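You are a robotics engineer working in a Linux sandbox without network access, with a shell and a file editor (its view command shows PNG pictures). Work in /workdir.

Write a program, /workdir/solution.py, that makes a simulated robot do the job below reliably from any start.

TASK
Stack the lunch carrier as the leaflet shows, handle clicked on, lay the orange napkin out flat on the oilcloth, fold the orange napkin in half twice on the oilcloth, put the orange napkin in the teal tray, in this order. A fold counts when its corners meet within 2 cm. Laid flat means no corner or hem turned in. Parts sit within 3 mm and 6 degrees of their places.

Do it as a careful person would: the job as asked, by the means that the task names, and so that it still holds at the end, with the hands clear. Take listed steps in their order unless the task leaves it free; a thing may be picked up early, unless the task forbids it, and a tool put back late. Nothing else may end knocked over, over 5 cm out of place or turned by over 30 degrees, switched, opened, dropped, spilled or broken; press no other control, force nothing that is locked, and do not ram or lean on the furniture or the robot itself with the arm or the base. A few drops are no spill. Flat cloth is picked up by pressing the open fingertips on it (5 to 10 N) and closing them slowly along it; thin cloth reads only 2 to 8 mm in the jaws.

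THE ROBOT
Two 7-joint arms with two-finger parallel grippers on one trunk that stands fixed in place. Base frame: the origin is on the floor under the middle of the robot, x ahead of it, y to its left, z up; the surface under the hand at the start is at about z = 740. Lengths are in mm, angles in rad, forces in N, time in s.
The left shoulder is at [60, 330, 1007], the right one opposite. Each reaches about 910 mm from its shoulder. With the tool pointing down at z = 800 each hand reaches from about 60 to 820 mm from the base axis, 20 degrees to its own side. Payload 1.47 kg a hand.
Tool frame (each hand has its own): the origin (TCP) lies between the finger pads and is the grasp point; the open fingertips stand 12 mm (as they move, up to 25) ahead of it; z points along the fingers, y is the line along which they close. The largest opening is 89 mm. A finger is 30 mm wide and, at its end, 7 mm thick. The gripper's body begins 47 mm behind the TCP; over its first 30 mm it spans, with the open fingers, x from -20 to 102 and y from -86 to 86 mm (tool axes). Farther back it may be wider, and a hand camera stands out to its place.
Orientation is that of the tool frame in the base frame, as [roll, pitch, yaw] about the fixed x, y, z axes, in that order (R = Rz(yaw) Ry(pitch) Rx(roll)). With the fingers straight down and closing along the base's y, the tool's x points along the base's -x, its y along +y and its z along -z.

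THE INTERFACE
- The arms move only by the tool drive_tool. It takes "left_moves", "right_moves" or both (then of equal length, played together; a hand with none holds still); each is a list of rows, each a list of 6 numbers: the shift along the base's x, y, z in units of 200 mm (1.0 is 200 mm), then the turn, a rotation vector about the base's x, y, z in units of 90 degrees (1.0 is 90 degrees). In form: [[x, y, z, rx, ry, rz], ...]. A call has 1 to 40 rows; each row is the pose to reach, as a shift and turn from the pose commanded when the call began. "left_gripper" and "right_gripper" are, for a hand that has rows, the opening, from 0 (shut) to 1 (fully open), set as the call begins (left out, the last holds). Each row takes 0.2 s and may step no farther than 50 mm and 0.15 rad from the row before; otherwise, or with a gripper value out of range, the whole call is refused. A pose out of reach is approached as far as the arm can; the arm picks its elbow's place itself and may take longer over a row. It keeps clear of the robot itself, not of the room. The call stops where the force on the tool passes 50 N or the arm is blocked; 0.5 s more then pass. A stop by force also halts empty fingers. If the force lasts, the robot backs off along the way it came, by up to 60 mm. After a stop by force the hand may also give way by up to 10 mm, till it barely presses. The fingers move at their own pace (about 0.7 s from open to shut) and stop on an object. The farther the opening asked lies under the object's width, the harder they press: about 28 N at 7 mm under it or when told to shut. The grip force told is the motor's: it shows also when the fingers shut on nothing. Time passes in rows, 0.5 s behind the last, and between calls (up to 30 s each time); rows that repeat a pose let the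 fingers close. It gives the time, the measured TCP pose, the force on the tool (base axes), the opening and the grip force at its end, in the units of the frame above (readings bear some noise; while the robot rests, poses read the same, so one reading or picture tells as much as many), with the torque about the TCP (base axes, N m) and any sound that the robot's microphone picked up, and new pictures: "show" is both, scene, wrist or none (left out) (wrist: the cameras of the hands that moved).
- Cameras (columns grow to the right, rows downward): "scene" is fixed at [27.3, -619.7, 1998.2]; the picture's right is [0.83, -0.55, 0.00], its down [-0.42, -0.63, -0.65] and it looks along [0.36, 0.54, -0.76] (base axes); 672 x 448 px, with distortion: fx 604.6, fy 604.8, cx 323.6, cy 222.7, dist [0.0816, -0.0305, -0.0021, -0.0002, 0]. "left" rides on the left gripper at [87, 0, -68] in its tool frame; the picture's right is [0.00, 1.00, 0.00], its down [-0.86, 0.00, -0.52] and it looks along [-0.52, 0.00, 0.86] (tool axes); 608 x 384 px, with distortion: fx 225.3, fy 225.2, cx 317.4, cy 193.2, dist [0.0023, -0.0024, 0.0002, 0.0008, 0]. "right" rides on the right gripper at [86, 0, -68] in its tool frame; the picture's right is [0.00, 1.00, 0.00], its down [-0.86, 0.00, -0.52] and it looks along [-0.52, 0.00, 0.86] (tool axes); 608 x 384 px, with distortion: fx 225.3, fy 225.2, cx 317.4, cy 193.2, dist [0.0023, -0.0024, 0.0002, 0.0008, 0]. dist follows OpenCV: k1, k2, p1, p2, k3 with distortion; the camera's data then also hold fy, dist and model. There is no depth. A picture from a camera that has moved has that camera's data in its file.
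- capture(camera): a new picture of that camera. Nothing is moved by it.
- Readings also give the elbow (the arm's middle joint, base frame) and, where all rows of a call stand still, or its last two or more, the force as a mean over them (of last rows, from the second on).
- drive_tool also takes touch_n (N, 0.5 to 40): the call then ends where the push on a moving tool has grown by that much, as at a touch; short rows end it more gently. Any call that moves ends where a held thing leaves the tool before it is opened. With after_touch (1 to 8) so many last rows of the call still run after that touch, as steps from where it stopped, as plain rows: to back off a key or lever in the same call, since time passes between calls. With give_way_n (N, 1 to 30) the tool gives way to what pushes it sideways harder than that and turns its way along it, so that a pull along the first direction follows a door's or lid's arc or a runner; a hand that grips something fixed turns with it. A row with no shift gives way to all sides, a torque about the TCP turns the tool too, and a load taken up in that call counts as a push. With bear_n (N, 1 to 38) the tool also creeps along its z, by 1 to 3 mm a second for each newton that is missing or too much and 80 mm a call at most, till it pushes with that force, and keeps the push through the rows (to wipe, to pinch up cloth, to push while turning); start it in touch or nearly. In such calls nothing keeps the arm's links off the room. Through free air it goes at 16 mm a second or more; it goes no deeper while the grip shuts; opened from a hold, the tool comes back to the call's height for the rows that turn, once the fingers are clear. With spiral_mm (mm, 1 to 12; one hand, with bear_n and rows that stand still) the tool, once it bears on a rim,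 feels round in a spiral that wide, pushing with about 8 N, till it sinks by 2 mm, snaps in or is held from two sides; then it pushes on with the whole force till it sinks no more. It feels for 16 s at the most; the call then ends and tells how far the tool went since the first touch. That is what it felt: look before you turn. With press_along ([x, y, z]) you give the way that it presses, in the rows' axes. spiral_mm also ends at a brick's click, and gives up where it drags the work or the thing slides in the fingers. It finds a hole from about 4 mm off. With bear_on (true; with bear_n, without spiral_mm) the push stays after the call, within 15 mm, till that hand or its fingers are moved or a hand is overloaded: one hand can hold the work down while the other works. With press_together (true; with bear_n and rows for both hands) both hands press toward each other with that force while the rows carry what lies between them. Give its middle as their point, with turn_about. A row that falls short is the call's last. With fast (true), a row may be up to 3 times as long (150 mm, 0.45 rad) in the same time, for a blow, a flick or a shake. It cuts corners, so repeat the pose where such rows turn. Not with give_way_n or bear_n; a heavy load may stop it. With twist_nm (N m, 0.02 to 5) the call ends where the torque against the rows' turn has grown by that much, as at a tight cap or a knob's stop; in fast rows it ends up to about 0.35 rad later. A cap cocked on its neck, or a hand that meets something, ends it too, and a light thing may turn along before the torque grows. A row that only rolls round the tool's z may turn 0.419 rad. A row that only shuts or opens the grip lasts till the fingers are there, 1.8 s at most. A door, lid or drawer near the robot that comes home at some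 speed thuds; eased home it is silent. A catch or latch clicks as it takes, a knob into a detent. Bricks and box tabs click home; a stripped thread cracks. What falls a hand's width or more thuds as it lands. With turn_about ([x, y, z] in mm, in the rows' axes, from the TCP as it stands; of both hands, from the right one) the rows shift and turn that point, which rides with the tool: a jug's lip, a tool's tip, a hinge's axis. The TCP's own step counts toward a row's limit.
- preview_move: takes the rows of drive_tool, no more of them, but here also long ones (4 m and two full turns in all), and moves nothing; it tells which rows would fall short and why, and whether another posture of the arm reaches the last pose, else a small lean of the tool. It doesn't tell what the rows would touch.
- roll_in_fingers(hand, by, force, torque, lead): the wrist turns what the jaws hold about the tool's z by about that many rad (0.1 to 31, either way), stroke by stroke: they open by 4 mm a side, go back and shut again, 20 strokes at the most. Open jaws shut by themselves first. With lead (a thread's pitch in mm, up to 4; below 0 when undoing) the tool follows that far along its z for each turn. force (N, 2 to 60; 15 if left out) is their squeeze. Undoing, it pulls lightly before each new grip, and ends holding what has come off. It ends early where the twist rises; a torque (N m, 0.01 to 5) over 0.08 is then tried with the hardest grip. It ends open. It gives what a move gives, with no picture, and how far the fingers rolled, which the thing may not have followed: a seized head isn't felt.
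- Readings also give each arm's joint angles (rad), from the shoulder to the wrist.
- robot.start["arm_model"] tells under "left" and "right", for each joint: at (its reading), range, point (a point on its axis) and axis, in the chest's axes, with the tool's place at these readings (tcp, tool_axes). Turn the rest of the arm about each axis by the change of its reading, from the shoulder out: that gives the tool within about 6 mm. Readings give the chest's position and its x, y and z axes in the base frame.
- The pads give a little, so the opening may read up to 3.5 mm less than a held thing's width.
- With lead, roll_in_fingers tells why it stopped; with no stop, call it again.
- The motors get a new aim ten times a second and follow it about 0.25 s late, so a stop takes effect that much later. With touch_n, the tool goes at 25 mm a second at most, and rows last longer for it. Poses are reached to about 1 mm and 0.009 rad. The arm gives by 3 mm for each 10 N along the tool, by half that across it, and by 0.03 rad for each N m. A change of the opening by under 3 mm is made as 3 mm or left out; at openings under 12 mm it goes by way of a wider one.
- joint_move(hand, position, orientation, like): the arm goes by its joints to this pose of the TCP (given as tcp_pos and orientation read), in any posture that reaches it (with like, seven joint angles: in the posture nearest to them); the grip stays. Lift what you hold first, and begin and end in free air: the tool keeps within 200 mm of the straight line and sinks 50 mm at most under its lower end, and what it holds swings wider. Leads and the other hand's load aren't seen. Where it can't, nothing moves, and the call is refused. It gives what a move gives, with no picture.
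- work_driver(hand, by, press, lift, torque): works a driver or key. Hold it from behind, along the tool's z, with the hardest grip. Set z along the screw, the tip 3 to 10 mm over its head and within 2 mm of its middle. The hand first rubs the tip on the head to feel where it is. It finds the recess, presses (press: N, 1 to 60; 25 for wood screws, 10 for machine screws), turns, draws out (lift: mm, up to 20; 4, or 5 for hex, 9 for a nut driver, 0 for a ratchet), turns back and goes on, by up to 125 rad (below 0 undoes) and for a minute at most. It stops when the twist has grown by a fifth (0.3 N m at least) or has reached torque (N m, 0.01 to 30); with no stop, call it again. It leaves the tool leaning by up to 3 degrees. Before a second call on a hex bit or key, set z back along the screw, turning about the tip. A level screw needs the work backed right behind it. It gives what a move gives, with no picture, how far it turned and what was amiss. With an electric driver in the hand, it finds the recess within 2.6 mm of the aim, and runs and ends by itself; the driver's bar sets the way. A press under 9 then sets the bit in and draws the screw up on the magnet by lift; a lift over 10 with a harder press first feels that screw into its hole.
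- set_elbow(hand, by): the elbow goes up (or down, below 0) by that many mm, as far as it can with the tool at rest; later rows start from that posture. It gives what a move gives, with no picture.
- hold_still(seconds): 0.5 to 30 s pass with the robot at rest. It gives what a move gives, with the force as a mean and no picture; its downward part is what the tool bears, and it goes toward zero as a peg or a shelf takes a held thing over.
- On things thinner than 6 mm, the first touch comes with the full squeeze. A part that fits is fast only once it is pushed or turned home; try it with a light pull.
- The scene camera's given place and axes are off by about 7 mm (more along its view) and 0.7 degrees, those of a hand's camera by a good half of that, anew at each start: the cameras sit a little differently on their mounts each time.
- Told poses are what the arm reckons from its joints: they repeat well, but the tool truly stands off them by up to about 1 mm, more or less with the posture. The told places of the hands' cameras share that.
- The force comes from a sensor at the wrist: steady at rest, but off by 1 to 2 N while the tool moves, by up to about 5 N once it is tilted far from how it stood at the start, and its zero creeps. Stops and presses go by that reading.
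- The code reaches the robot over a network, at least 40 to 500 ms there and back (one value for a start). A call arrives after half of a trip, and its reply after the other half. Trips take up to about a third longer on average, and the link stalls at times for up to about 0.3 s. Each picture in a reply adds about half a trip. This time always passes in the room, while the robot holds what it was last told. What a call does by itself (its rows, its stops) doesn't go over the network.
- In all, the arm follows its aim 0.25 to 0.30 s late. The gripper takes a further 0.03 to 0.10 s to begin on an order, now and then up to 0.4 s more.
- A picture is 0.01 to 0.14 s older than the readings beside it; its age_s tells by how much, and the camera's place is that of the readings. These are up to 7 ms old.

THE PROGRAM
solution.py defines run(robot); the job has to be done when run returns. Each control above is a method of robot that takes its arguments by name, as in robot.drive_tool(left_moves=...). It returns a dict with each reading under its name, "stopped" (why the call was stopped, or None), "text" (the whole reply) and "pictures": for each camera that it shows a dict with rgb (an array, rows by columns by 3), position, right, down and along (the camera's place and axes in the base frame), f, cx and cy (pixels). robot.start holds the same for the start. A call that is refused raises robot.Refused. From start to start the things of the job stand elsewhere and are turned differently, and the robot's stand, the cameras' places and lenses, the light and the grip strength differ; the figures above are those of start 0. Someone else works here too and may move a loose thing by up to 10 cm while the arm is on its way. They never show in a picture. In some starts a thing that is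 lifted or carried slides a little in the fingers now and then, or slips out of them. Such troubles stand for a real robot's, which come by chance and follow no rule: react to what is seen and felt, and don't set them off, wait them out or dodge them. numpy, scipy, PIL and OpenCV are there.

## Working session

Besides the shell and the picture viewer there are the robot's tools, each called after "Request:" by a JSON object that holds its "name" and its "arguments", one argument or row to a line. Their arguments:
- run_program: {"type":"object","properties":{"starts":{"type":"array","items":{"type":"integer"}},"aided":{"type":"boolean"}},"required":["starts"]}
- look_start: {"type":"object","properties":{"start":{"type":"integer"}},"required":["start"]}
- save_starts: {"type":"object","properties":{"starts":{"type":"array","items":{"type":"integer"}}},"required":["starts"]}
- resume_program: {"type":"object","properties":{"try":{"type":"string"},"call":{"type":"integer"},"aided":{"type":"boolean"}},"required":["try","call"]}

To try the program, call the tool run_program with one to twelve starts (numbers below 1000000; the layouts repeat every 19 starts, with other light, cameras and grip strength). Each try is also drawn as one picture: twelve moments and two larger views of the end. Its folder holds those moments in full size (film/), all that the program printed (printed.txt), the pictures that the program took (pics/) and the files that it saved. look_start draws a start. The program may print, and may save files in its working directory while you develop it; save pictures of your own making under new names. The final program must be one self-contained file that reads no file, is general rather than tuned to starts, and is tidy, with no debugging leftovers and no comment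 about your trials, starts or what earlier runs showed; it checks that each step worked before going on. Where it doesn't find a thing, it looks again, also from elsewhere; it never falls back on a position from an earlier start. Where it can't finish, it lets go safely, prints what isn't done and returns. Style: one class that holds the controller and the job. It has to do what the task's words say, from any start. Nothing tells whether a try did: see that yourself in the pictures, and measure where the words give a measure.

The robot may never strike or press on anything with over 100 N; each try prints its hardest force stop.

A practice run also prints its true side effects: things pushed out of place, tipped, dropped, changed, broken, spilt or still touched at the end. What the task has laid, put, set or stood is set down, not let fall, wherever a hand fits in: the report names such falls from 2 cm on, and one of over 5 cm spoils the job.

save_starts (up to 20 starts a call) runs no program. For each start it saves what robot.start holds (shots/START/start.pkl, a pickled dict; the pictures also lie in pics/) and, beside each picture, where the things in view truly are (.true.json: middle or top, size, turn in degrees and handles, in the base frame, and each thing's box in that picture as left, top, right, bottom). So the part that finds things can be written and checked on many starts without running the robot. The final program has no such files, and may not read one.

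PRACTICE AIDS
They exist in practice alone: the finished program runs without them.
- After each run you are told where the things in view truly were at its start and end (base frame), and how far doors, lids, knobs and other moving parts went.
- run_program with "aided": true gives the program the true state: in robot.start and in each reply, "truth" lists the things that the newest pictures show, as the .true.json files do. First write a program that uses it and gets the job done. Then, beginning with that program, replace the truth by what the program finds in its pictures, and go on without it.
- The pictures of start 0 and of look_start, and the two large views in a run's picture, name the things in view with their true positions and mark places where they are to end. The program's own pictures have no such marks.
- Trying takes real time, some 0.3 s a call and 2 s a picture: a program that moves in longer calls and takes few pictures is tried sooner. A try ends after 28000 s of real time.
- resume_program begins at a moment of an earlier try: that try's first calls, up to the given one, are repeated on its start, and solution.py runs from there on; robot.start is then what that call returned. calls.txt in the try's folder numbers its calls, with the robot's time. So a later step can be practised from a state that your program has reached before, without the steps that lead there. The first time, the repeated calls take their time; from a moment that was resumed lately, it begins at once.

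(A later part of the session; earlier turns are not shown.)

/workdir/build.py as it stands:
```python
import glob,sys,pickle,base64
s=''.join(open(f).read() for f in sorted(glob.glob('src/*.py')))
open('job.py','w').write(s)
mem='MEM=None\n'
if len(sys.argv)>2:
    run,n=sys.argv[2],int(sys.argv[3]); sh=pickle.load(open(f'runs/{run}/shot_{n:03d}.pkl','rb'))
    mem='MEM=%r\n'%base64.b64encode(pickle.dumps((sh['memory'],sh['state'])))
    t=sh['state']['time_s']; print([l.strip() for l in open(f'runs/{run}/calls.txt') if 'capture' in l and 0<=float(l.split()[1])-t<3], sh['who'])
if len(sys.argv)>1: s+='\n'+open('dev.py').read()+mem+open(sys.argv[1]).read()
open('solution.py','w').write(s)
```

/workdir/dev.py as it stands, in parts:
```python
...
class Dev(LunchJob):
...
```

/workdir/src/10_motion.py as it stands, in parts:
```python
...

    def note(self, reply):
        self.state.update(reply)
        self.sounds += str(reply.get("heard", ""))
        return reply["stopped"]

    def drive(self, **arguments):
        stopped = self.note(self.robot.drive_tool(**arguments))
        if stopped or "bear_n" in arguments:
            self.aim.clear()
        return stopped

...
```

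Request:
{"name": "run_program", "arguments": {
  "starts": [71,72,73,74,75,76,77,78,79,80,81,82],
  "aided": true
}}

```text
start 71: the program ran to its end; ended at 5 s after 1 calls; force stops 0; side effects: none; picture: runs/078_start71/film.png
truly, at the start (base frame, mm): lunch carrier middle [544.0, 36.0, 835.0], turned -88.0 degrees; red lunch pot middle [371.0, 106.0, 767.0], turned 73.0 degrees; yellow lunch pot middle [700.0, 39.0, 767.0], turned -86.0 degrees; carrier lid middle [470.0, -132.0, 754.0], turned -90.0 degrees; lunch spoon middle [683.0, -166.0, 746.0], turned 89.0 degrees; carrier handle middle [619.0, -109.0, 749.0], turned -4.0 degrees; orange napkin middle [479.0, 633.0, 758.0], its own corners [[508.0, 616.0, 741.0], [455.0, 499.0, 741.0], [506.0, 565.0, 757.0], [466.0, 785.0, 742.0]], 24% lying open; oilcloth top [540.0, 320.0, 740.0], turned -90.0 degrees; lunch tray top [690.0, 640.0, 744.0], turned -90.0 degrees; white stave middle [568.0, -423.0, 814.0], turned -90.0 degrees; blue stave middle [568.0, -345.0, 814.0], turned -90.0 degrees; red stave middle [614.0, -423.0, 814.0], turned -90.0 degrees; white stave middle [614.0, -345.0, 814.0], turned -90.0 degrees; red stave middle [568.0, -267.0, 814.0], turned -90.0 degrees; blue stave middle [660.0, -423.0, 814.0], turned -90.0 degrees; tension hoop middle [444.0, -334.0, 748.0], turned -60.0 degrees
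truly, at the end (base frame, mm): lunch carrier middle [544.0, 36.0, 835.0], turned -88.0 degrees; red lunch pot middle [371.0, 106.0, 767.0], turned 73.0 degrees; yellow lunch pot middle [700.0, 39.0, 767.0], turned -86.0 degrees; carrier lid middle [470.0, -132.0, 754.0], turned -90.0 degrees; lunch spoon middle [683.0, -166.0, 746.0], turned 89.0 degrees; carrier handle middle [619.0, -109.0, 749.0], turned -4.0 degrees; orange napkin middle [479.0, 633.0, 758.0], its own corners [[508.0, 616.0, 741.0], [455.0, 499.0, 741.0], [506.0, 565.0, 757.0], [466.0, 785.0, 742.0]], 24% lying open; oilcloth top [540.0, 320.0, 740.0], turned -90.0 degrees; lunch tray top [690.0, 640.0, 744.0], turned -90.0 degrees; white stave middle [568.0, -423.0, 814.0], turned -90.0 degrees; blue stave middle [568.0, -345.0, 814.0], turned -90.0 degrees; red stave middle [614.0, -423.0, 814.0], turned -90.0 degrees; white stave middle [614.0, -345.0, 814.0], turned -90.0 degrees; red stave middle [568.0, -267.0, 814.0], turned -90.0 degrees; tension hoop middle [444.0, -334.0, 748.0], turned -60.0 degrees; blue stave middle [660.0, -423.0, 814.0], turned -90.0 degrees
crash TypeError("'str' object is not callable")

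start 72: the program ran to its end; ended at 4 s after 1 calls; force stops 0; side effects: none; picture: runs/078_start72/film.png
truly, at the start (base frame, mm): lunch carrier middle [548.0, -80.0, 835.0], turned -90.0 degrees; red lunch pot middle [359.0, -23.0, 767.0], turned -129.0 degrees; yellow lunch pot middle [696.0, -57.0, 767.0], turned -90.0 degrees; carrier lid middle [470.0, -232.0, 754.0], turned -90.0 degrees; lunch spoon middle [692.0, -247.0, 746.0], turned 87.0 degrees; carrier handle middle [645.0, -197.0, 755.0], turned -3.0 degrees; orange napkin middle [481.0, 498.0, 765.0], its own corners [[514.0, 491.0, 740.0], [482.0, 388.0, 741.0], [532.0, 478.0, 745.0], [383.0, 575.0, 756.0]], 18% lying open; oilcloth top [540.0, 220.0, 740.0], turned -90.0 degrees; lunch tray top [690.0, 540.0, 744.0], turned -90.0 degrees; teal tray middle [690.0, 540.0, 755.0], turned -90.0 degrees; red stave middle [568.0, -367.0, 814.0], turned -90.0 degrees
truly, at the end (base frame, mm): lunch carrier middle [548.0, -80.0, 835.0], turned -90.0 degrees; red lunch pot middle [359.0, -23.0, 767.0], turned -129.0 degrees; yellow lunch pot middle [696.0, -57.0, 767.0], turned -90.0 degrees; carrier lid middle [470.0, -232.0, 754.0], turned -90.0 degrees; lunch spoon middle [692.0, -247.0, 746.0], turned 87.0 degrees; carrier handle middle [645.0, -197.0, 755.0], turned -3.0 degrees; orange napkin middle [481.0, 498.0, 765.0], its own corners [[514.0, 491.0, 740.0], [482.0, 388.0, 741.0], [532.0, 478.0, 745.0], [383.0, 575.0, 756.0]], 18% lying open; oilcloth top [540.0, 220.0, 740.0], turned -90.0 degrees; lunch tray top [690.0, 540.0, 744.0], turned -90.0 degrees; teal tray middle [690.0, 540.0, 755.0], turned -90.0 degrees; red stave middle [568.0, -367.0,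 814.0], turned -90.0 degrees
crash TypeError("'str' object is not callable")

start 73: the program ran to its end; ended at 4 s after 1 calls; force stops 0; side effects: none; picture: runs/078_start73/film.png
truly, at the start (base frame, mm): lunch carrier middle [555.0, -4.0, 835.0], turned 92.0 degrees; red lunch pot middle [381.0, -71.0, 767.0], turned -93.0 degrees; yellow lunch pot middle [702.0, -80.0, 767.0], turned -90.0 degrees; carrier lid middle [482.0, -228.0, 754.0], turned -93.0 degrees; lunch spoon middle [655.0, -247.0, 746.0], turned 93.0 degrees; carrier handle middle [681.0, -189.0, 755.0], turned -4.0 degrees; orange napkin middle [445.0, 478.0, 768.0], its own corners [[483.0, 483.0, 740.0], [475.0, 366.0, 741.0], [501.0, 477.0, 758.0], [398.0, 584.0, 754.0]], 18% lying open; oilcloth top [540.0, 220.0, 740.0], turned -90.0 degrees; lunch tray top [690.0, 540.0, 744.0], turned -90.0 degrees; teal tray middle [690.0, 540.0, 755.0], turned -90.0 degrees
truly, at the end (base frame, mm): lunch carrier middle [555.0, -4.0, 835.0], turned 92.0 degrees; red lunch pot middle [381.0, -71.0, 767.0], turned -93.0 degrees; yellow lunch pot middle [702.0, -80.0, 767.0], turned -90.0 degrees; carrier lid middle [482.0, -228.0, 754.0], turned -93.0 degrees; lunch spoon middle [655.0, -247.0, 746.0], turned 93.0 degrees; carrier handle middle [681.0, -189.0, 755.0], turned -4.0 degrees; orange napkin middle [445.0, 478.0, 768.0], its own corners [[483.0, 483.0, 740.0], [475.0, 366.0, 741.0], [501.0, 477.0, 758.0], [398.0, 584.0, 754.0]], 18% lying open; oilcloth top [540.0, 220.0, 740.0], turned -90.0 degrees; lunch tray top [690.0, 540.0, 744.0], turned -90.0 degrees; teal tray middle [690.0, 540.0, 755.0], turned -90.0 degrees
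crash TypeError("'str' object is not callable")

start 74: the program ran to its end; ended at 4 s after 1 calls; force stops 0; side effects: none; picture: runs/078_start74/film.png
truly, at the start (base frame, mm): lunch carrier middle [548.0, -30.0, 835.0], turned -90.0 degrees; red lunch pot middle [389.0, -2.0, 767.0], turned -97.0 degrees; yellow lunch pot middle [697.0, -9.0, 767.0], turned -89.0 degrees; carrier lid middle [470.0, -182.0, 754.0], turned -90.0 degrees; lunch spoon middle [637.0, -213.0, 746.0], turned 90.0 degrees; carrier handle middle [630.0, -146.0, 749.0], turned 175.0 degrees; orange napkin middle [491.0, 612.0, 763.0], its own corners [[542.0, 596.0, 745.0], [505.0, 504.0, 741.0], [467.0, 588.0, 794.0], [411.0, 747.0, 754.0]], 25% lying open; oilcloth top [540.0, 270.0, 740.0], turned -90.0 degrees; lunch tray top [690.0, 590.0, 744.0], turned -90.0 degrees; red stave middle [568.0, -317.0, 814.0], turned -90.0 degrees; blue stave middle [614.0, -317.0, 814.0], turned -90.0 degrees
truly, at the end (base frame, mm): lunch carrier middle [548.0, -30.0, 835.0], turned -90.0 degrees; red lunch pot middle [389.0, -2.0, 767.0], turned -97.0 degrees; yellow lunch pot middle [697.0, -9.0, 767.0], turned -89.0 degrees; carrier lid middle [470.0, -182.0, 754.0], turned -90.0 degrees; lunch spoon middle [637.0, -213.0, 746.0], turned 90.0 degrees; carrier handle middle [630.0, -146.0, 749.0], turned 175.0 degrees; orange napkin middle [491.0, 612.0, 763.0], its own corners [[542.0, 596.0, 745.0], [505.0, 504.0, 741.0], [467.0, 588.0, 794.0], [411.0, 747.0, 754.0]], 25% lying open; oilcloth top [540.0, 270.0, 740.0], turned -90.0 degrees; lunch tray top [690.0, 590.0, 744.0], turned -90.0 degrees; red stave middle [568.0, -317.0, 814.0], turned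 -90.0 degrees; blue stave middle [614.0, -317.0, 814.0], turned -90.0 degrees; teal tray middle [690.0, 590.0, 755.0], turned -90.0 degrees; white stave middle [660.0, -317.0, 814.0], turned -90.0 degrees
crash TypeError("'str' object is not callable")

start 75: the program ran to its end; ended at 5 s after 1 calls; force stops 0; side effects: none; picture: runs/078_start75/film.png
truly, at the start (base frame, mm): lunch carrier middle [553.0, 35.0, 835.0], turned -86.0 degrees; red lunch pot middle [384.0, 33.0, 767.0], turned 97.0 degrees; yellow lunch pot middle [702.0, 20.0, 767.0], turned -90.0 degrees; carrier lid middle [470.0, -132.0, 754.0], turned -90.0 degrees; lunch spoon middle [687.0, -188.0, 746.0], turned 90.0 degrees; carrier handle middle [677.0, -97.0, 755.0], turned 2.0 degrees; orange napkin middle [471.0, 623.0, 762.0], its own corners [[508.0, 606.0, 740.0], [462.0, 505.0, 741.0], [526.0, 584.0, 764.0], [439.0, 769.0, 769.0]], 20% lying open; oilcloth top [540.0, 320.0, 740.0], turned -90.0 degrees; lunch tray top [690.0, 640.0, 744.0], turned -90.0 degrees; white stave middle [568.0, -423.0, 814.0], turned -90.0 degrees; blue stave middle [568.0, -345.0, 814.0], turned -90.0 degrees; red stave middle [614.0, -423.0, 814.0], turned -90.0 degrees; white stave middle [614.0, -345.0, 814.0], turned -90.0 degrees; red stave middle [568.0, -267.0, 814.0], turned -90.0 degrees; blue stave middle [660.0, -423.0, 814.0], turned -90.0 degrees; tension hoop middle [444.0, -333.0, 748.0], turned -60.0 degrees
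truly, at the end (base frame, mm): lunch carrier middle [553.0, 35.0, 835.0], turned -86.0 degrees; red lunch pot middle [384.0, 33.0, 767.0], turned 97.0 degrees; yellow lunch pot middle [702.0, 20.0, 767.0], turned -90.0 degrees; carrier lid middle [470.0, -132.0, 754.0], turned -90.0 degrees; lunch spoon middle [687.0, -188.0, 746.0], turned 90.0 degrees; carrier handle middle [677.0, -97.0, 755.0], turned 2.0 degrees; orange napkin middle [471.0, 623.0, 762.0], its own corners [[508.0, 606.0, 740.0], [462.0, 505.0, 741.0], [526.0, 584.0, 764.0], [439.0, 769.0, 769.0]], 20% lying open; oilcloth top [540.0, 320.0, 740.0], turned -90.0 degrees; lunch tray top [690.0, 640.0, 744.0], turned -90.0 degrees; white stave middle [568.0, -423.0, 814.0], turned -90.0 degrees; blue stave middle [568.0, -345.0, 814.0], turned -90.0 degrees; red stave middle [614.0, -423.0, 814.0], turned -90.0 degrees; white stave middle [614.0, -345.0, 814.0], turned -90.0 degrees; red stave middle [568.0, -267.0, 814.0], turned -90.0 degrees; tension hoop middle [444.0, -333.0, 748.0], turned -60.0 degrees; blue stave middle [660.0, -423.0, 814.0], turned -90.0 degrees
crash TypeError("'str' object is not callable")

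start 76: the program ran to its end; ended at 5 s after 1 calls; force stops 0; side effects: none; picture: runs/078_start76/film.png
truly, at the start (base frame, mm): lunch carrier middle [547.0, 21.0, 835.0], turned -1.0 degrees; red lunch pot middle [388.0, -11.0, 767.0], turned -90.0 degrees; yellow lunch pot middle [702.0, -30.0, 767.0], turned -90.0 degrees; carrier lid middle [474.0, -176.0, 754.0], turned -88.0 degrees; lunch spoon middle [685.0, -219.0, 746.0], turned 101.0 degrees; carrier handle middle [666.0, -143.0, 755.0], turned -5.0 degrees; orange napkin middle [507.0, 633.0, 763.0], its own corners [[549.0, 615.0, 741.0], [503.0, 523.0, 741.0], [532.0, 637.0, 816.0], [439.0, 764.0, 764.0]], 21% lying open; oilcloth top [540.0, 270.0, 740.0], turned -90.0 degrees; lunch tray top [690.0, 590.0, 744.0], turned -90.0 degrees; red stave middle [568.0, -317.0, 814.0], turned -90.0 degrees; blue stave middle [614.0, -317.0, 814.0], turned -90.0 degrees; white stave middle [660.0, -317.0, 814.0], turned -90.0 degrees
truly, at the end (base frame, mm): lunch carrier middle [547.0, 21.0, 835.0], turned -1.0 degrees; red lunch pot middle [388.0, -11.0, 767.0], turned -90.0 degrees; yellow lunch pot middle [702.0, -30.0, 767.0], turned -90.0 degrees; carrier lid middle [474.0, -176.0, 754.0], turned -88.0 degrees; lunch spoon middle [685.0, -219.0, 746.0], turned 101.0 degrees; carrier handle middle [666.0, -143.0, 755.0], turned -5.0 degrees; orange napkin middle [507.0, 633.0, 763.0], its own corners [[549.0, 615.0, 741.0], [503.0, 523.0, 741.0], [532.0, 637.0, 816.0], [439.0, 764.0, 764.0]], 21% lying open; oilcloth top [540.0, 270.0, 740.0], turned -90.0 degrees; lunch tray top [690.0, 590.0, 744.0], turned -90.0 degrees; red stave middle [568.0, -317.0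, 814.0], turned -90.0 degrees; blue stave middle [614.0, -317.0, 814.0], turned -90.0 degrees; white stave middle [660.0, -317.0, 814.0], turned -90.0 degrees
crash TypeError("'str' object is not callable")

start 77: the program ran to its end; ended at 4 s after 1 calls; force stops 0; side effects: none; picture: runs/078_start77/film.png
truly, at the start (base frame, mm): lunch carrier middle [545.0, 29.0, 835.0], turned -93.0 degrees; red lunch pot middle [378.0, 47.0, 767.0], turned -92.0 degrees; yellow lunch pot middle [700.0, 17.0, 767.0], turned -92.0 degrees; carrier lid middle [470.0, -132.0, 754.0], turned -90.0 degrees; lunch spoon middle [680.0, -181.0, 746.0], turned 93.0 degrees; carrier handle middle [658.0, -105.0, 755.0], turned -3.0 degrees; orange napkin middle [426.0, 572.0, 770.0], its own corners [[468.0, 579.0, 741.0], [480.0, 473.0, 741.0], [489.0, 542.0, 762.0], [381.0, 664.0, 742.0]], 16% lying open; oilcloth top [540.0, 320.0, 740.0], turned -90.0 degrees; lunch tray top [690.0, 640.0, 744.0], turned -90.0 degrees; red stave middle [568.0, -267.0, 814.0], turned -90.0 degrees; blue stave middle [614.0, -267.0, 814.0], turned -90.0 degrees; white stave middle [660.0, -267.0, 814.0], turned -90.0 degrees
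truly, at the end (base frame, mm): lunch carrier middle [545.0, 29.0, 835.0], turned -93.0 degrees; red lunch pot middle [378.0, 47.0, 767.0], turned -92.0 degrees; yellow lunch pot middle [700.0, 17.0, 767.0], turned -92.0 degrees; carrier lid middle [470.0, -132.0, 754.0], turned -90.0 degrees; lunch spoon middle [680.0, -181.0, 746.0], turned 93.0 degrees; carrier handle middle [658.0, -105.0, 755.0], turned -3.0 degrees; orange napkin middle [426.0, 572.0, 770.0], its own corners [[468.0, 579.0, 741.0], [480.0, 473.0, 741.0], [489.0, 542.0, 762.0], [381.0, 664.0, 742.0]], 16% lying open; oilcloth top [540.0, 320.0, 740.0], turned -90.0 degrees; lunch tray top [690.0, 640.0, 744.0], turned -90.0 degrees; red stave middle [568.0, -267.0, 814.0], turned -90.0 degrees; blue stave middle [614.0, -267.0, 814.0], turned -90.0 degrees; white stave middle [660.0, -267.0, 814.0], turned -90.0 degrees; blue stave middle [568.0, -345.0, 814.0], turned -90.0 degrees
crash TypeError("'str' object is not callable")

start 78: the program ran to its end; ended at 5 s after 1 calls; force stops 0; side effects: none; picture: runs/078_start78/film.png
truly, at the start (base frame, mm): lunch carrier middle [544.0, 35.0, 835.0], turned -94.0 degrees; red lunch pot middle [380.0, 101.0, 767.0], turned -84.0 degrees; yellow lunch pot middle [699.0, 38.0, 767.0], turned -87.0 degrees; carrier lid middle [480.0, -123.0, 754.0], turned -91.0 degrees; lunch spoon middle [637.0, -163.0, 746.0], turned 90.0 degrees; carrier handle middle [698.0, -118.0, 755.0], turned 1.0 degrees; orange napkin middle [401.0, 645.0, 765.0], its own corners [[435.0, 631.0, 740.0], [373.0, 534.0, 741.0], [441.0, 580.0, 765.0], [362.0, 763.0, 744.0]], 18% lying open; oilcloth top [540.0, 320.0, 740.0], turned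 -90.0 degrees; lunch tray top [690.0, 640.0, 744.0], turned -90.0 degrees; white stave middle [568.0, -423.0, 814.0], turned -90.0 degrees; blue stave middle [568.0, -345.0, 814.0], turned -90.0 degrees; red stave middle [614.0, -423.0, 814.0], turned -90.0 degrees; white stave middle [614.0, -345.0, 814.0], turned -90.0 degrees; red stave middle [568.0, -267.0, 814.0], turned -90.0 degrees; tension hoop middle [444.0, -333.0, 748.0], turned -60.0 degrees; blue stave middle [660.0, -423.0, 814.0], turned -90.0 degrees
truly, at the end (base frame, mm): lunch carrier middle [544.0, 35.0, 835.0], turned -94.0 degrees; red lunch pot middle [380.0, 101.0, 767.0], turned -84.0 degrees; yellow lunch pot middle [699.0, 38.0, 767.0], turned -87.0 degrees; carrier lid middle [480.0, -123.0, 754.0], turned -91.0 degrees; lunch spoon middle [637.0, -163.0, 746.0], turned 90.0 degrees; carrier handle middle [698.0, -118.0, 755.0], turned 1.0 degrees; orange napkin middle [401.0, 645.0, 765.0], its own corners [[435.0, 631.0, 740.0], [373.0, 534.0, 741.0], [441.0, 580.0, 765.0], [362.0, 763.0, 744.0]], 18% lying open; oilcloth top [540.0, 320.0, 740.0], turned -90.0 degrees; lunch tray top [690.0, 640.0, 744.0], turned -90.0 degrees; white stave middle [568.0, -423.0, 814.0], turned -90.0 degrees; blue stave middle [568.0, -345.0, 814.0], turned -90.0 degrees; red stave middle [614.0, -423.0, 814.0], turned -90.0 degrees; white stave middle [614.0, -345.0, 814.0], turned -90.0 degrees; red stave middle [568.0, -267.0, 814.0], turned -90.0 degrees; tension hoop middle [444.0, -333.0, 748.0], turned -60.0 degrees; red stave middle [660.0, -345.0, 814.0], turned -90.0 degrees
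crash TypeError("'str' object is not callable")

start 79: the program ran to its end; ended at 5 s after 1 calls; force stops 0; side effects: none; picture: runs/078_start79/film.png
truly, at the start (base frame, mm): lunch carrier middle [553.0, 26.0, 835.0], turned -94.0 degrees; red lunch pot middle [391.0, 54.0, 767.0], turned -91.0 degrees; yellow lunch pot middle [702.0, 20.0, 767.0], turned -90.0 degrees; carrier lid middle [470.0, -132.0, 754.0], turned -90.0 degrees; lunch spoon middle [637.0, -163.0, 746.0], turned 90.0 degrees; carrier handle middle [678.0, -116.0, 755.0], turned 4.0 degrees; orange napkin middle [420.0, 675.0, 764.0], its own corners [[457.0, 668.0, 740.0], [424.0, 562.0, 741.0], [458.0, 679.0, 787.0], [386.0, 810.0, 743.0]], 20% lying open; oilcloth top [540.0, 320.0, 740.0], turned -90.0 degrees; lunch tray top [690.0, 640.0, 744.0], turned -90.0 degrees; white stave middle [568.0, -423.0, 814.0], turned -90.0 degrees; blue stave middle [568.0, -345.0, 814.0], turned -90.0 degrees; red stave middle [614.0, -423.0, 814.0], turned -90.0 degrees; white stave middle [614.0, -345.0, 814.0], turned -90.0 degrees; red stave middle [568.0, -267.0, 814.0], turned -90.0 degrees; blue stave middle [660.0, -423.0, 814.0], turned -90.0 degrees; tension hoop middle [444.0, -333.0, 748.0], turned -60.0 degrees
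truly, at the end (base frame, mm): lunch carrier middle [553.0, 26.0, 835.0], turned -94.0 degrees; red lunch pot middle [391.0, 54.0, 767.0], turned -91.0 degrees; yellow lunch pot middle [702.0, 20.0, 767.0], turned -90.0 degrees; carrier lid middle [470.0, -132.0, 754.0], turned -90.0 degrees; lunch spoon middle [637.0, -163.0, 746.0], turned 90.0 degrees; carrier handle middle [678.0, -116.0, 755.0], turned 4.0 degrees; orange napkin middle [420.0, 675.0, 764.0], its own corners [[457.0, 668.0, 740.0], [424.0, 562.0, 741.0], [458.0, 679.0, 787.0], [386.0, 810.0, 743.0]], 20% lying open; oilcloth top [540.0, 320.0, 740.0], turned -90.0 degrees; lunch tray top [690.0, 640.0, 744.0], turned -90.0 degrees; white stave middle [568.0, -423.0, 814.0], turned -90.0 degrees; blue stave middle [568.0, -345.0, 814.0], turned -90.0 degrees; red stave middle [614.0, -423.0, 814.0], turned -90.0 degrees; white stave middle [614.0, -345.0, 814.0], turned -90.0 degrees; red stave middle [568.0, -267.0, 814.0], turned -90.0 degrees; tension hoop middle [444.0, -333.0, 748.0], turned -60.0 degrees; blue stave middle [660.0, -423.0, 814.0], turned -90.0 degrees
crash TypeError("'str' object is not callable")

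start 80: the program ran to its end; ended at 4 s after 1 calls; force stops 0; side effects: none; picture: runs/078_start80/film.png
truly, at the start (base frame, mm): lunch carrier middle [547.0, 31.0, 835.0], turned -96.0 degrees; red lunch pot middle [376.0, 29.0, 767.0], turned -92.0 degrees; yellow lunch pot middle [702.0, 20.0, 767.0], turned -90.0 degrees; carrier lid middle [470.0, -132.0, 754.0], turned -90.0 degrees; lunch spoon middle [673.0, -182.0, 746.0], turned 102.0 degrees; carrier handle middle [659.0, -102.0, 755.0], turned 8.0 degrees; orange napkin middle [486.0, 619.0, 764.0], its own corners [[518.0, 609.0, 741.0], [483.0, 515.0, 741.0], [524.0, 585.0, 763.0], [422.0, 743.0, 743.0]], 20% lying open; oilcloth top [540.0, 320.0, 740.0], turned -90.0 degrees; lunch tray top [690.0, 640.0, 744.0], turned -90.0 degrees; white stave middle [568.0, -423.0, 814.0], turned -90.0 degrees; blue stave middle [568.0, -345.0, 814.0], turned -90.0 degrees; red stave middle [614.0, -423.0, 814.0], turned -90.0 degrees; white stave middle [614.0, -345.0, 814.0], turned -90.0 degrees; red stave middle [568.0, -267.0, 814.0], turned -90.0 degrees; tension hoop middle [444.0, -334.0, 748.0], turned -60.0 degrees; blue stave middle [660.0, -423.0, 814.0], turned -90.0 degrees
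truly, at the end (base frame, mm): lunch carrier middle [547.0, 31.0, 835.0], turned -96.0 degrees; red lunch pot middle [376.0, 29.0, 767.0], turned -92.0 degrees; yellow lunch pot middle [702.0, 20.0, 767.0], turned -90.0 degrees; carrier lid middle [470.0, -132.0, 754.0], turned -90.0 degrees; lunch spoon middle [673.0, -182.0, 746.0], turned 102.0 degrees; carrier handle middle [659.0, -102.0, 755.0], turned 8.0 degrees; orange napkin middle [486.0, 619.0, 764.0], its own corners [[518.0, 609.0, 741.0], [483.0, 515.0, 741.0], [524.0, 585.0, 763.0], [422.0, 743.0, 743.0]], 20% lying open; oilcloth top [540.0, 320.0, 740.0], turned -90.0 degrees; lunch tray top [690.0, 640.0, 744.0], turned -90.0 degrees; white stave middle [568.0, -423.0, 814.0], turned -90.0 degrees; blue stave middle [568.0, -345.0, 814.0], turned -90.0 degrees; red stave middle [614.0, -423.0, 814.0], turned -90.0 degrees; white stave middle [614.0, -345.0, 814.0], turned -90.0 degrees; red stave middle [568.0, -267.0, 814.0], turned -90.0 degrees; tension hoop middle [444.0, -334.0, 748.0], turned -60.0 degrees; blue stave middle [660.0, -423.0, 814.0], turned -90.0 degrees
crash TypeError("'str' object is not callable")

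start 81: the program ran to its end; ended at 4 s after 1 calls; force stops 0; side effects: none; picture: runs/078_start81/film.png
truly, at the start (base frame, mm): lunch carrier middle [548.0, 20.0, 835.0], turned -90.0 degrees; red lunch pot middle [392.0, 101.0, 767.0], turned -98.0 degrees; yellow lunch pot middle [695.0, 65.0, 767.0], turned -90.0 degrees; carrier lid middle [470.0, -132.0, 754.0], turned -90.0 degrees; lunch spoon middle [659.0, -163.0, 746.0], turned 90.0 degrees; carrier handle middle [673.0, -96.0, 755.0], turned -2.0 degrees; orange napkin middle [444.0, 621.0, 766.0], its own corners [[482.0, 629.0, 741.0], [464.0, 523.0, 741.0], [489.0, 564.0, 778.0], [406.0, 643.0, 742.0]], 17% lying open; oilcloth top [540.0, 320.0, 740.0], turned -90.0 degrees; lunch tray top [690.0, 640.0, 744.0], turned -90.0 degrees; red stave middle [568.0, -267.0, 814.0], turned -90.0 degrees; blue stave middle [614.0, -267.0, 814.0], turned -90.0 degrees; white stave middle [660.0, -267.0, 814.0], turned -90.0 degrees
truly, at the end (base frame, mm): lunch carrier middle [548.0, 20.0, 835.0], turned -90.0 degrees; red lunch pot middle [392.0, 101.0, 767.0], turned -98.0 degrees; yellow lunch pot middle [695.0, 65.0, 767.0], turned -90.0 degrees; carrier lid middle [470.0, -132.0, 754.0], turned -90.0 degrees; lunch spoon middle [659.0, -163.0, 746.0], turned 90.0 degrees; carrier handle middle [673.0, -96.0, 755.0], turned -2.0 degrees; orange napkin middle [444.0, 621.0, 766.0], its own corners [[482.0, 629.0, 741.0], [464.0, 523.0, 741.0], [489.0, 564.0, 778.0], [406.0, 643.0, 742.0]], 17% lying open; oilcloth top [540.0, 320.0, 740.0], turned -90.0 degrees; lunch tray top [690.0, 640.0, 744.0], turned -90.0 degrees; red stave middle [568.0, -267.0, 814.0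], turned -90.0 degrees; blue stave middle [614.0, -267.0, 814.0], turned -90.0 degrees; white stave middle [660.0, -267.0, 814.0], turned -90.0 degrees; blue stave middle [568.0, -345.0, 814.0], turned -90.0 degrees
crash TypeError("'str' object is not callable")

start 82: the program ran to its end; ended at 5 s after 1 calls; force stops 0; side effects: none; picture: runs/078_start82/film.png
truly, at the start (base frame, mm): lunch carrier middle [548.0, -13.0, 835.0], turned -88.0 degrees; red lunch pot middle [391.0, -13.0, 767.0], turned -91.0 degrees; yellow lunch pot middle [700.0, -21.0, 767.0], turned -85.0 degrees; carrier lid middle [385.0, -178.0, 754.0], turned -93.0 degrees; lunch spoon middle [677.0, -214.0, 746.0], turned 94.0 degrees; carrier handle middle [663.0, -146.0, 755.0], turned 8.0 degrees; orange napkin middle [472.0, 577.0, 762.0], its own corners [[507.0, 579.0, 741.0], [477.0, 460.0, 741.0], [522.0, 566.0, 766.0], [403.0, 708.0, 754.0]], 20% lying open; oilcloth top [540.0, 270.0, 740.0], turned -90.0 degrees; lunch tray top [690.0, 590.0, 744.0], turned -90.0 degrees; red stave middle [568.0, -317.0, 814.0], turned -90.0 degrees; blue stave middle [614.0, -317.0, 814.0], turned -90.0 degrees; teal tray middle [690.0, 590.0, 755.0], turned -90.0 degrees
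truly, at the end (base frame, mm): lunch carrier middle [548.0, -13.0, 835.0], turned -88.0 degrees; red lunch pot middle [391.0, -13.0, 767.0], turned -91.0 degrees; yellow lunch pot middle [700.0, -21.0, 767.0], turned -85.0 degrees; carrier lid middle [385.0, -178.0, 754.0], turned -93.0 degrees; lunch spoon middle [677.0, -214.0, 746.0], turned 94.0 degrees; carrier handle middle [663.0, -146.0, 755.0], turned 8.0 degrees; orange napkin middle [472.0, 577.0, 762.0], its own corners [[507.0, 579.0, 741.0], [477.0, 460.0, 741.0], [522.0, 566.0, 766.0], [403.0, 708.0, 754.0]], 20% lying open; oilcloth top [540.0, 270.0, 740.0], turned -90.0 degrees; lunch tray top [690.0, 590.0, 744.0], turned -90.0 degrees; teal tray middle [690.0, 590.0, 755.0], turned -90.0 degrees; red stave middle [568.0, -317.0, 814.0], turned -90.0 degrees; blue stave middle [614.0, -317.0, 814.0], turned -90.0 degrees
crash TypeError("'str' object is not callable")
```

```bash
cd /workdir && sed -i 's/def note(self, reply)/def take_in(self, reply)/; s/self\.note(self\.robot/self.take_in(self.robot/' src/10_motion.py && grep -n "take_in" src/*.py && cat > x_c1.py <<'E'
def run(robot):
    j=Dev(robot); j.loud=True
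    j.do_napkin=lambda:None
    j.run()
E
python build.py x_c1.py && python -c "import solution"
```

```text
src/10_motion.py:75:    def take_in(self, reply):
src/10_motion.py:81:        stopped = self.take_in(self.robot.drive_tool(**arguments))
src/10_motion.py:188:            self.attempt(lambda: self.take_in(self.robot.joint_move(
```

Request:
{"name": "run_program", "arguments": {
  "starts": [55,59]
}}

```text
start 55: the program ran to its end; ended at 354 s after 192 calls; force stops 0; side effects: none; picture: runs/079_start55/film.png
truly, at the start (base frame, mm): lunch carrier middle [548.0, -30.0, 835.0], turned -90.0 degrees; red lunch pot middle [389.0, -2.0, 767.0], turned -97.0 degrees; yellow lunch pot middle [697.0, -9.0, 767.0], turned -89.0 degrees; carrier lid middle [470.0, -182.0, 754.0], turned -90.0 degrees; lunch spoon middle [637.0, -213.0, 746.0], turned 90.0 degrees; carrier handle middle [630.0, -146.0, 749.0], turned 175.0 degrees; orange napkin middle [490.0, 612.0, 763.0], its own corners [[542.0, 596.0, 745.0], [504.0, 505.0, 741.0], [467.0, 588.0, 794.0], [411.0, 747.0, 754.0]], 25% lying open; oilcloth top [540.0, 270.0, 740.0], turned -90.0 degrees; lunch tray top [690.0, 590.0, 744.0], turned -90.0 degrees; red stave middle [568.0, -317.0, 814.0], turned -90.0 degrees; blue stave middle [614.0, -317.0, 814.0], turned -90.0 degrees; white stave middle [660.0, -317.0, 814.0], turned -90.0 degrees; teal tray middle [690.0, 590.0, 755.0], turned -90.0 degrees
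truly, at the end (base frame, mm): lunch carrier middle [548.0, -29.0, 835.0], turned -91.0 degrees; red lunch pot middle [564.0, -29.0, 815.0], turned -91.0 degrees; yellow lunch pot middle [564.0, -29.0, 863.0], turned -91.0 degrees; carrier lid middle [565.0, -29.0, 898.0], turned 18.0 degrees; lunch spoon middle [484.0, -29.0, 819.0], turned -91.0 degrees; carrier handle middle [565.0, -30.0, 932.0], turned 89.0 degrees; orange napkin middle [490.0, 612.0, 763.0], its own corners [[542.0, 596.0, 745.0], [504.0, 505.0, 741.0], [467.0, 588.0, 794.0], [411.0, 747.0, 754.0]], 25% lying open; lunch tray top [690.0, 590.0, 744.0], turned -90.0 degrees; white stave middle [568.0, -473.0, 814.0], turned -90.0 degrees; blue stave middle [568.0, -395.0, 814.0], turned -90.0 degrees; red stave middle [614.0, -473.0, 814.0], turned -90.0 degrees; tension hoop middle [444.0, -383.0, 748.0], turned -60.0 degrees; white stave middle [614.0, -395.0, 814.0], turned -90.0 degrees; red stave middle [568.0, -317.0, 814.0], turned -90.0 degrees; blue stave middle [660.0, -473.0, 814.0], turned -90.0 degrees; blue stave middle [614.0, -317.0, 814.0], turned -90.0 degrees
Done: the carrier is stacked, and the napkin lies folded in the tray.

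start 59: the program ran to its end; ended at 376 s after 250 calls; force stops 0; side effects: none; picture: runs/079_start59/film.png
truly, at the start (base frame, mm): lunch carrier middle [544.0, 35.0, 835.0], turned -94.0 degrees; red lunch pot middle [380.0, 101.0, 767.0], turned -84.0 degrees; yellow lunch pot middle [699.0, 38.0, 767.0], turned -87.0 degrees; carrier lid middle [480.0, -123.0, 754.0], turned -91.0 degrees; lunch spoon middle [637.0, -163.0, 746.0], turned 90.0 degrees; carrier handle middle [698.0, -118.0, 755.0], turned 1.0 degrees; orange napkin middle [401.0, 645.0, 765.0], its own corners [[435.0, 631.0, 740.0], [373.0, 534.0, 741.0], [441.0, 580.0, 765.0], [362.0, 763.0, 744.0]], 18% lying open; oilcloth top [540.0, 320.0, 740.0], turned -90.0 degrees; lunch tray top [690.0, 640.0, 744.0], turned -90.0 degrees; white stave middle [568.0, -423.0, 814.0], turned -90.0 degrees; blue stave middle [568.0, -345.0, 814.0], turned -90.0 degrees; red stave middle [614.0, -423.0, 814.0], turned -90.0 degrees; white stave middle [614.0, -345.0, 814.0], turned -90.0 degrees; red stave middle [568.0, -267.0, 814.0], turned -90.0 degrees; tension hoop middle [444.0, -333.0, 748.0], turned -60.0 degrees; blue stave middle [660.0, -423.0, 814.0], turned -90.0 degrees
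truly, at the end (base frame, mm): lunch carrier middle [545.0, 38.0, 835.0], turned -94.0 degrees; red lunch pot middle [561.0, 38.0, 815.0], turned -94.0 degrees; yellow lunch pot middle [563.0, 38.0, 863.0], turned -94.0 degrees; carrier lid middle [563.0, 38.0, 898.0], turned 15.0 degrees; lunch spoon middle [483.0, 43.0, 819.0], turned -93.0 degrees; carrier handle middle [562.0, 37.0, 932.0], turned 86.0 degrees; orange napkin middle [401.0, 645.0, 765.0], its own corners [[435.0, 631.0, 740.0], [373.0, 534.0, 741.0], [441.0, 580.0, 765.0], [362.0, 763.0, 744.0]], 18% lying open; oilcloth top [540.0, 320.0, 740.0], turned -90.0 degrees; lunch tray top [690.0, 640.0, 744.0], turned -90.0 degrees; white stave middle [568.0, -423.0, 814.0], turned -90.0 degrees; blue stave middle [568.0, -345.0, 814.0], turned -90.0 degrees; red stave middle [614.0, -423.0, 814.0], turned -90.0 degrees; tension hoop middle [444.0, -333.0, 748.0], turned -60.0 degrees; drum base middle [544.0, -595.0, 840.0], turned -90.0 degrees; red stave middle [568.0, -267.0, 814.0], turned -90.0 degrees; red stave middle [660.0, -345.0, 814.0], turned -90.0 degrees
Trouble the fingers didn't close on the handle
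Trouble the handle doesn't go down onto the carrier
Done: the carrier is stacked, and the napkin lies folded in the tray.
```

```bash
cd /workdir; grep -h "preview\|rearrange\|TROUBLE\|out of reach" runs/079_start*/log.txt | cut -c1-260; t=$(grep -m1 TROUBLE runs/079_start59/log.txt | sed 's/\[\([0-9]*\).*/\1/'); W=170 ./lg 079_start59 $((t-22)) $((t+110)) | grep -v "park/\|travel/rise\|look_at/travel"
```

```text
[253]    rearrange right [ 2.2  0.3 -2.7  2.2  0.2  1.3 -0.5] [-0.  -0.3 -0.3  2.2 -0.1  1.3 -0.3] None err 1
[156] TROUBLE the fingers didn't close on the handle
[240] TROUBLE the handle doesn't go down onto the carrier
[355]    rearrange right [-2.2  0.8  2.1  2.1 -0.6  1.5  0.2] [-0.  -0.3 -0.3  2.2 -0.1  1.3 -0.3] None err 0
[134] put_on/lower r 2 [560.5 34.7 953.7] F [-0.1 -0.1 -0.5] gap 21.9
[135] put_on/lower r 4 [559.8 34.7 938.5] F [-0.1 -0.2 -0.7] gap 21.9
[137] put_on/lower r 3 [559.7 34.9 922.2] F [-0.2 0.1 0.4] gap 21.6 {'touch_n': 4} STOP the force on the tool changed by as much as was asked; the
[138] let_go/set_gap r 2 [559.7 34.9 922.2] F [-0.1 0. -0.1] gap 43.5
[139] put_on/let_go r 3 [559.5 34.4 982.1] F [-0.1 -0.4 -0.3] gap 43.5
[144] LOOK 021 right glance/<genexpr>/look_at
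[144] spot carrier True [559.9 35.7 739.9] 86.5 [0. 0. 1.]
[146] LOOK 022 right glance/<genexpr>/look_at
[146] spot handle True [698.2 -117. 740. ] 1.1 [0. -0. 1.]
[149] take/travel r 8 [698. -116.9 884.1] F [-0.2 -0.2 -0.1] gap 30.0
[149] LOOK 023 right attempt/put_handle/take
[149] track handle True [697.4 -117.7 740. ] 1.3 support 0.87 seen 64/80
[149] spot carrier False
[151] put_handle/take r 5 [697.6 -117.8 804.1] F [-0.4 -0.3 -0.2] gap 30.0
[153] put_handle/take r 2 [697.3 -118. 774.1] F [-0.2 -0.2 0. ] gap 30.0 {'touch_n': 6}
[155] take/set_gap r 2 [697.3 -118. 774.1] F [-0.2 -0.2 0. ] gap 0.0
[156] take/set_gap r 2 [697.3 -118. 774.1] F [-0.3 -0.2 -0.1] gap 30.0
[156] TROUBLE the fingers didn't close on the handle
[162] LOOK 024 right glance/<genexpr>/look_at
[162] spot carrier False
[165] LOOK 025 right glance/<genexpr>/look_at
[165] spot carrier False
[171] LOOK 026 right glance/<genexpr>/look_at
[171] spot carrier False
[174] LOOK 027 right glance/<genexpr>/look_at
[174] spot handle False
[178] LOOK 028 right glance/<genexpr>/look_at
[178] spot handle True [601. -132.5 740. ] 1.4 [-0. 0. 1.]
[182] take/travel r 16 [601. -133. 884.1] F [-0.3 -0.1 -0.2] gap 30.0
[182] LOOK 029 right attempt/put_handle/take
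[182] track handle False [601. -132.5 740. ] 1.4 support 0.73 seen 64/80
[182] spot handle True [600.4 -132.6 739.9] 1.4 [-0. -0. 1.]
[182] spot carrier False
[184] put_handle/take r 5 [600.5 -132.6 804.1] F [-0.3 -0.1 -0.3] gap 30.0
[186] put_handle/take r 2 [600.4 -132.4 774. ] F [-0.2 -0.3 -0.1] gap 30.0 {'touch_n': 6}
[187] take/set_gap r 2 [600.4 -132.4 774. ] F [-0.2 -0.5 -0.1] gap 18.1
[188] put_handle/take r 2 [600.7 -132.9 789. ] F [-0.3 -0.2 -0.7] gap 18.1
[194] line_up/travel r 15 [559.2 35.6 977. ] F [-0.2 -0.2 -0.7] gap 18.1
[194] LOOK 030 right put_handle/put_on/line_up
[194] track carrier True [560.3 35.5 740. ] 86.8 support 0.88 seen 57/140
[195] put_on/lower r 3 [560.3 35.5 971.1] F [-0.9 -1.9 -0.6] gap 18.1
[197] put_on/lower r 4 [560.4 34.6 961.3] F [-0.3 -0.8 -0.7] gap 18.1 {'touch_n': 4} STOP the force on the tool changed by as much as was asked; the
[199] put_on/feel_in r 8 [560.4 34.8 961. ] F [-1.2 -4.1 7.4] gap 18.1 {'bear_n': 7, 'press_along': [0, 0, -1]}
[216] put_on/feel_in r 8 [561.5 35.2 960.8] F [-1.7 0.7 5. ] gap 18.1 {'bear_n': 7, 'press_along': [0, 0, -1], 'spiral_mm': 3}
[216] text: the right tool went since the first touch: [1.3, 0.3, -0.1]
[218] line_up/travel r 4 [560.1 35.5 977.6] F [-0.1 -0.2 -0.7] gap 18.1
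[218] LOOK 031 right put_handle/put_on/line_up
[218] track carrier True [562.6 36.1 740. ] 86.9 support 0.91 seen 59/140
[220] put_on/lower r 3 [562.5 36.6 971.7] F [-0.3 -0.2 -0.7] gap 18.1
[221] put_on/lower r 4 [561.9 35.6 960.8] F [-1.2 -2.1 0.6] gap 18.1 {'touch_n': 4} STOP the force on the tool changed by as much as was asked; the
[223] put_on/feel_in r 8 [562.3 36.6 961. ] F [-2.8 -4.1 6.5] gap 18.1 {'bear_n': 7, 'press_along': [0, 0, -1]}
[240] put_on/feel_in r 8 [562.2 38.2 960.9] F [-0.9 -4.5 7.2] gap 18.1 {'bear_n': 7, 'press_along': [0, 0, -1], 'spiral_mm': 3}
[240] text: the right tool went since the first touch: [0.0, 1.7, 0.0]
[240] TROUBLE the handle doesn't go down onto the carrier
[246] put_back/travel r 19 [600.6 -132.8 834.5] F [0.1 -0.2 -0.5] gap 18.1
[247] set_down/lower r 2 [601.3 -132.9 809.6] F [-0.2 -0.3 -0.4] gap 18.1
[248] set_down/lower r 4 [600.7 -133.3 794.8] F [0. -0.2 -0.6] gap 18.1
[249] lower/settle r 2 [600.8 -133.2 794.8] F [0. -0.2 -0.7] gap 18.1
[250] lower/settle r 2 [600.8 -133.3 794.8] F [0. -0.3 -0.6] gap 18.1
[251] lower/settle r 2 [600.8 -133.3 794.8] F [0. -0.2 -0.7] gap 18.1
[253] set_down/lower r 4 [600.9 -132.8 781.9] F [0. 0. -0.1] gap 18.1 {'touch_n': 4} STOP the force on the tool changed by as much as was asked; the
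[254] let_go/set_gap r 2 [600.9 -132.8 782. ] F [0. -0.1 -0.2] gap 30.0
[255] set_down/let_go r 3 [600.4 -133.8 841.7] F [-0.2 -0.3 -0.6] gap 30.0
[259] LOOK 032 right glance/<genexpr>/look_at
[259] spot carrier False
[262] LOOK 033 right glance/<genexpr>/look_at
[262] spot carrier False
```

```bash
cd /workdir && python build.py x_full.py && python -c "import solution"
```

```text
(no output)
```

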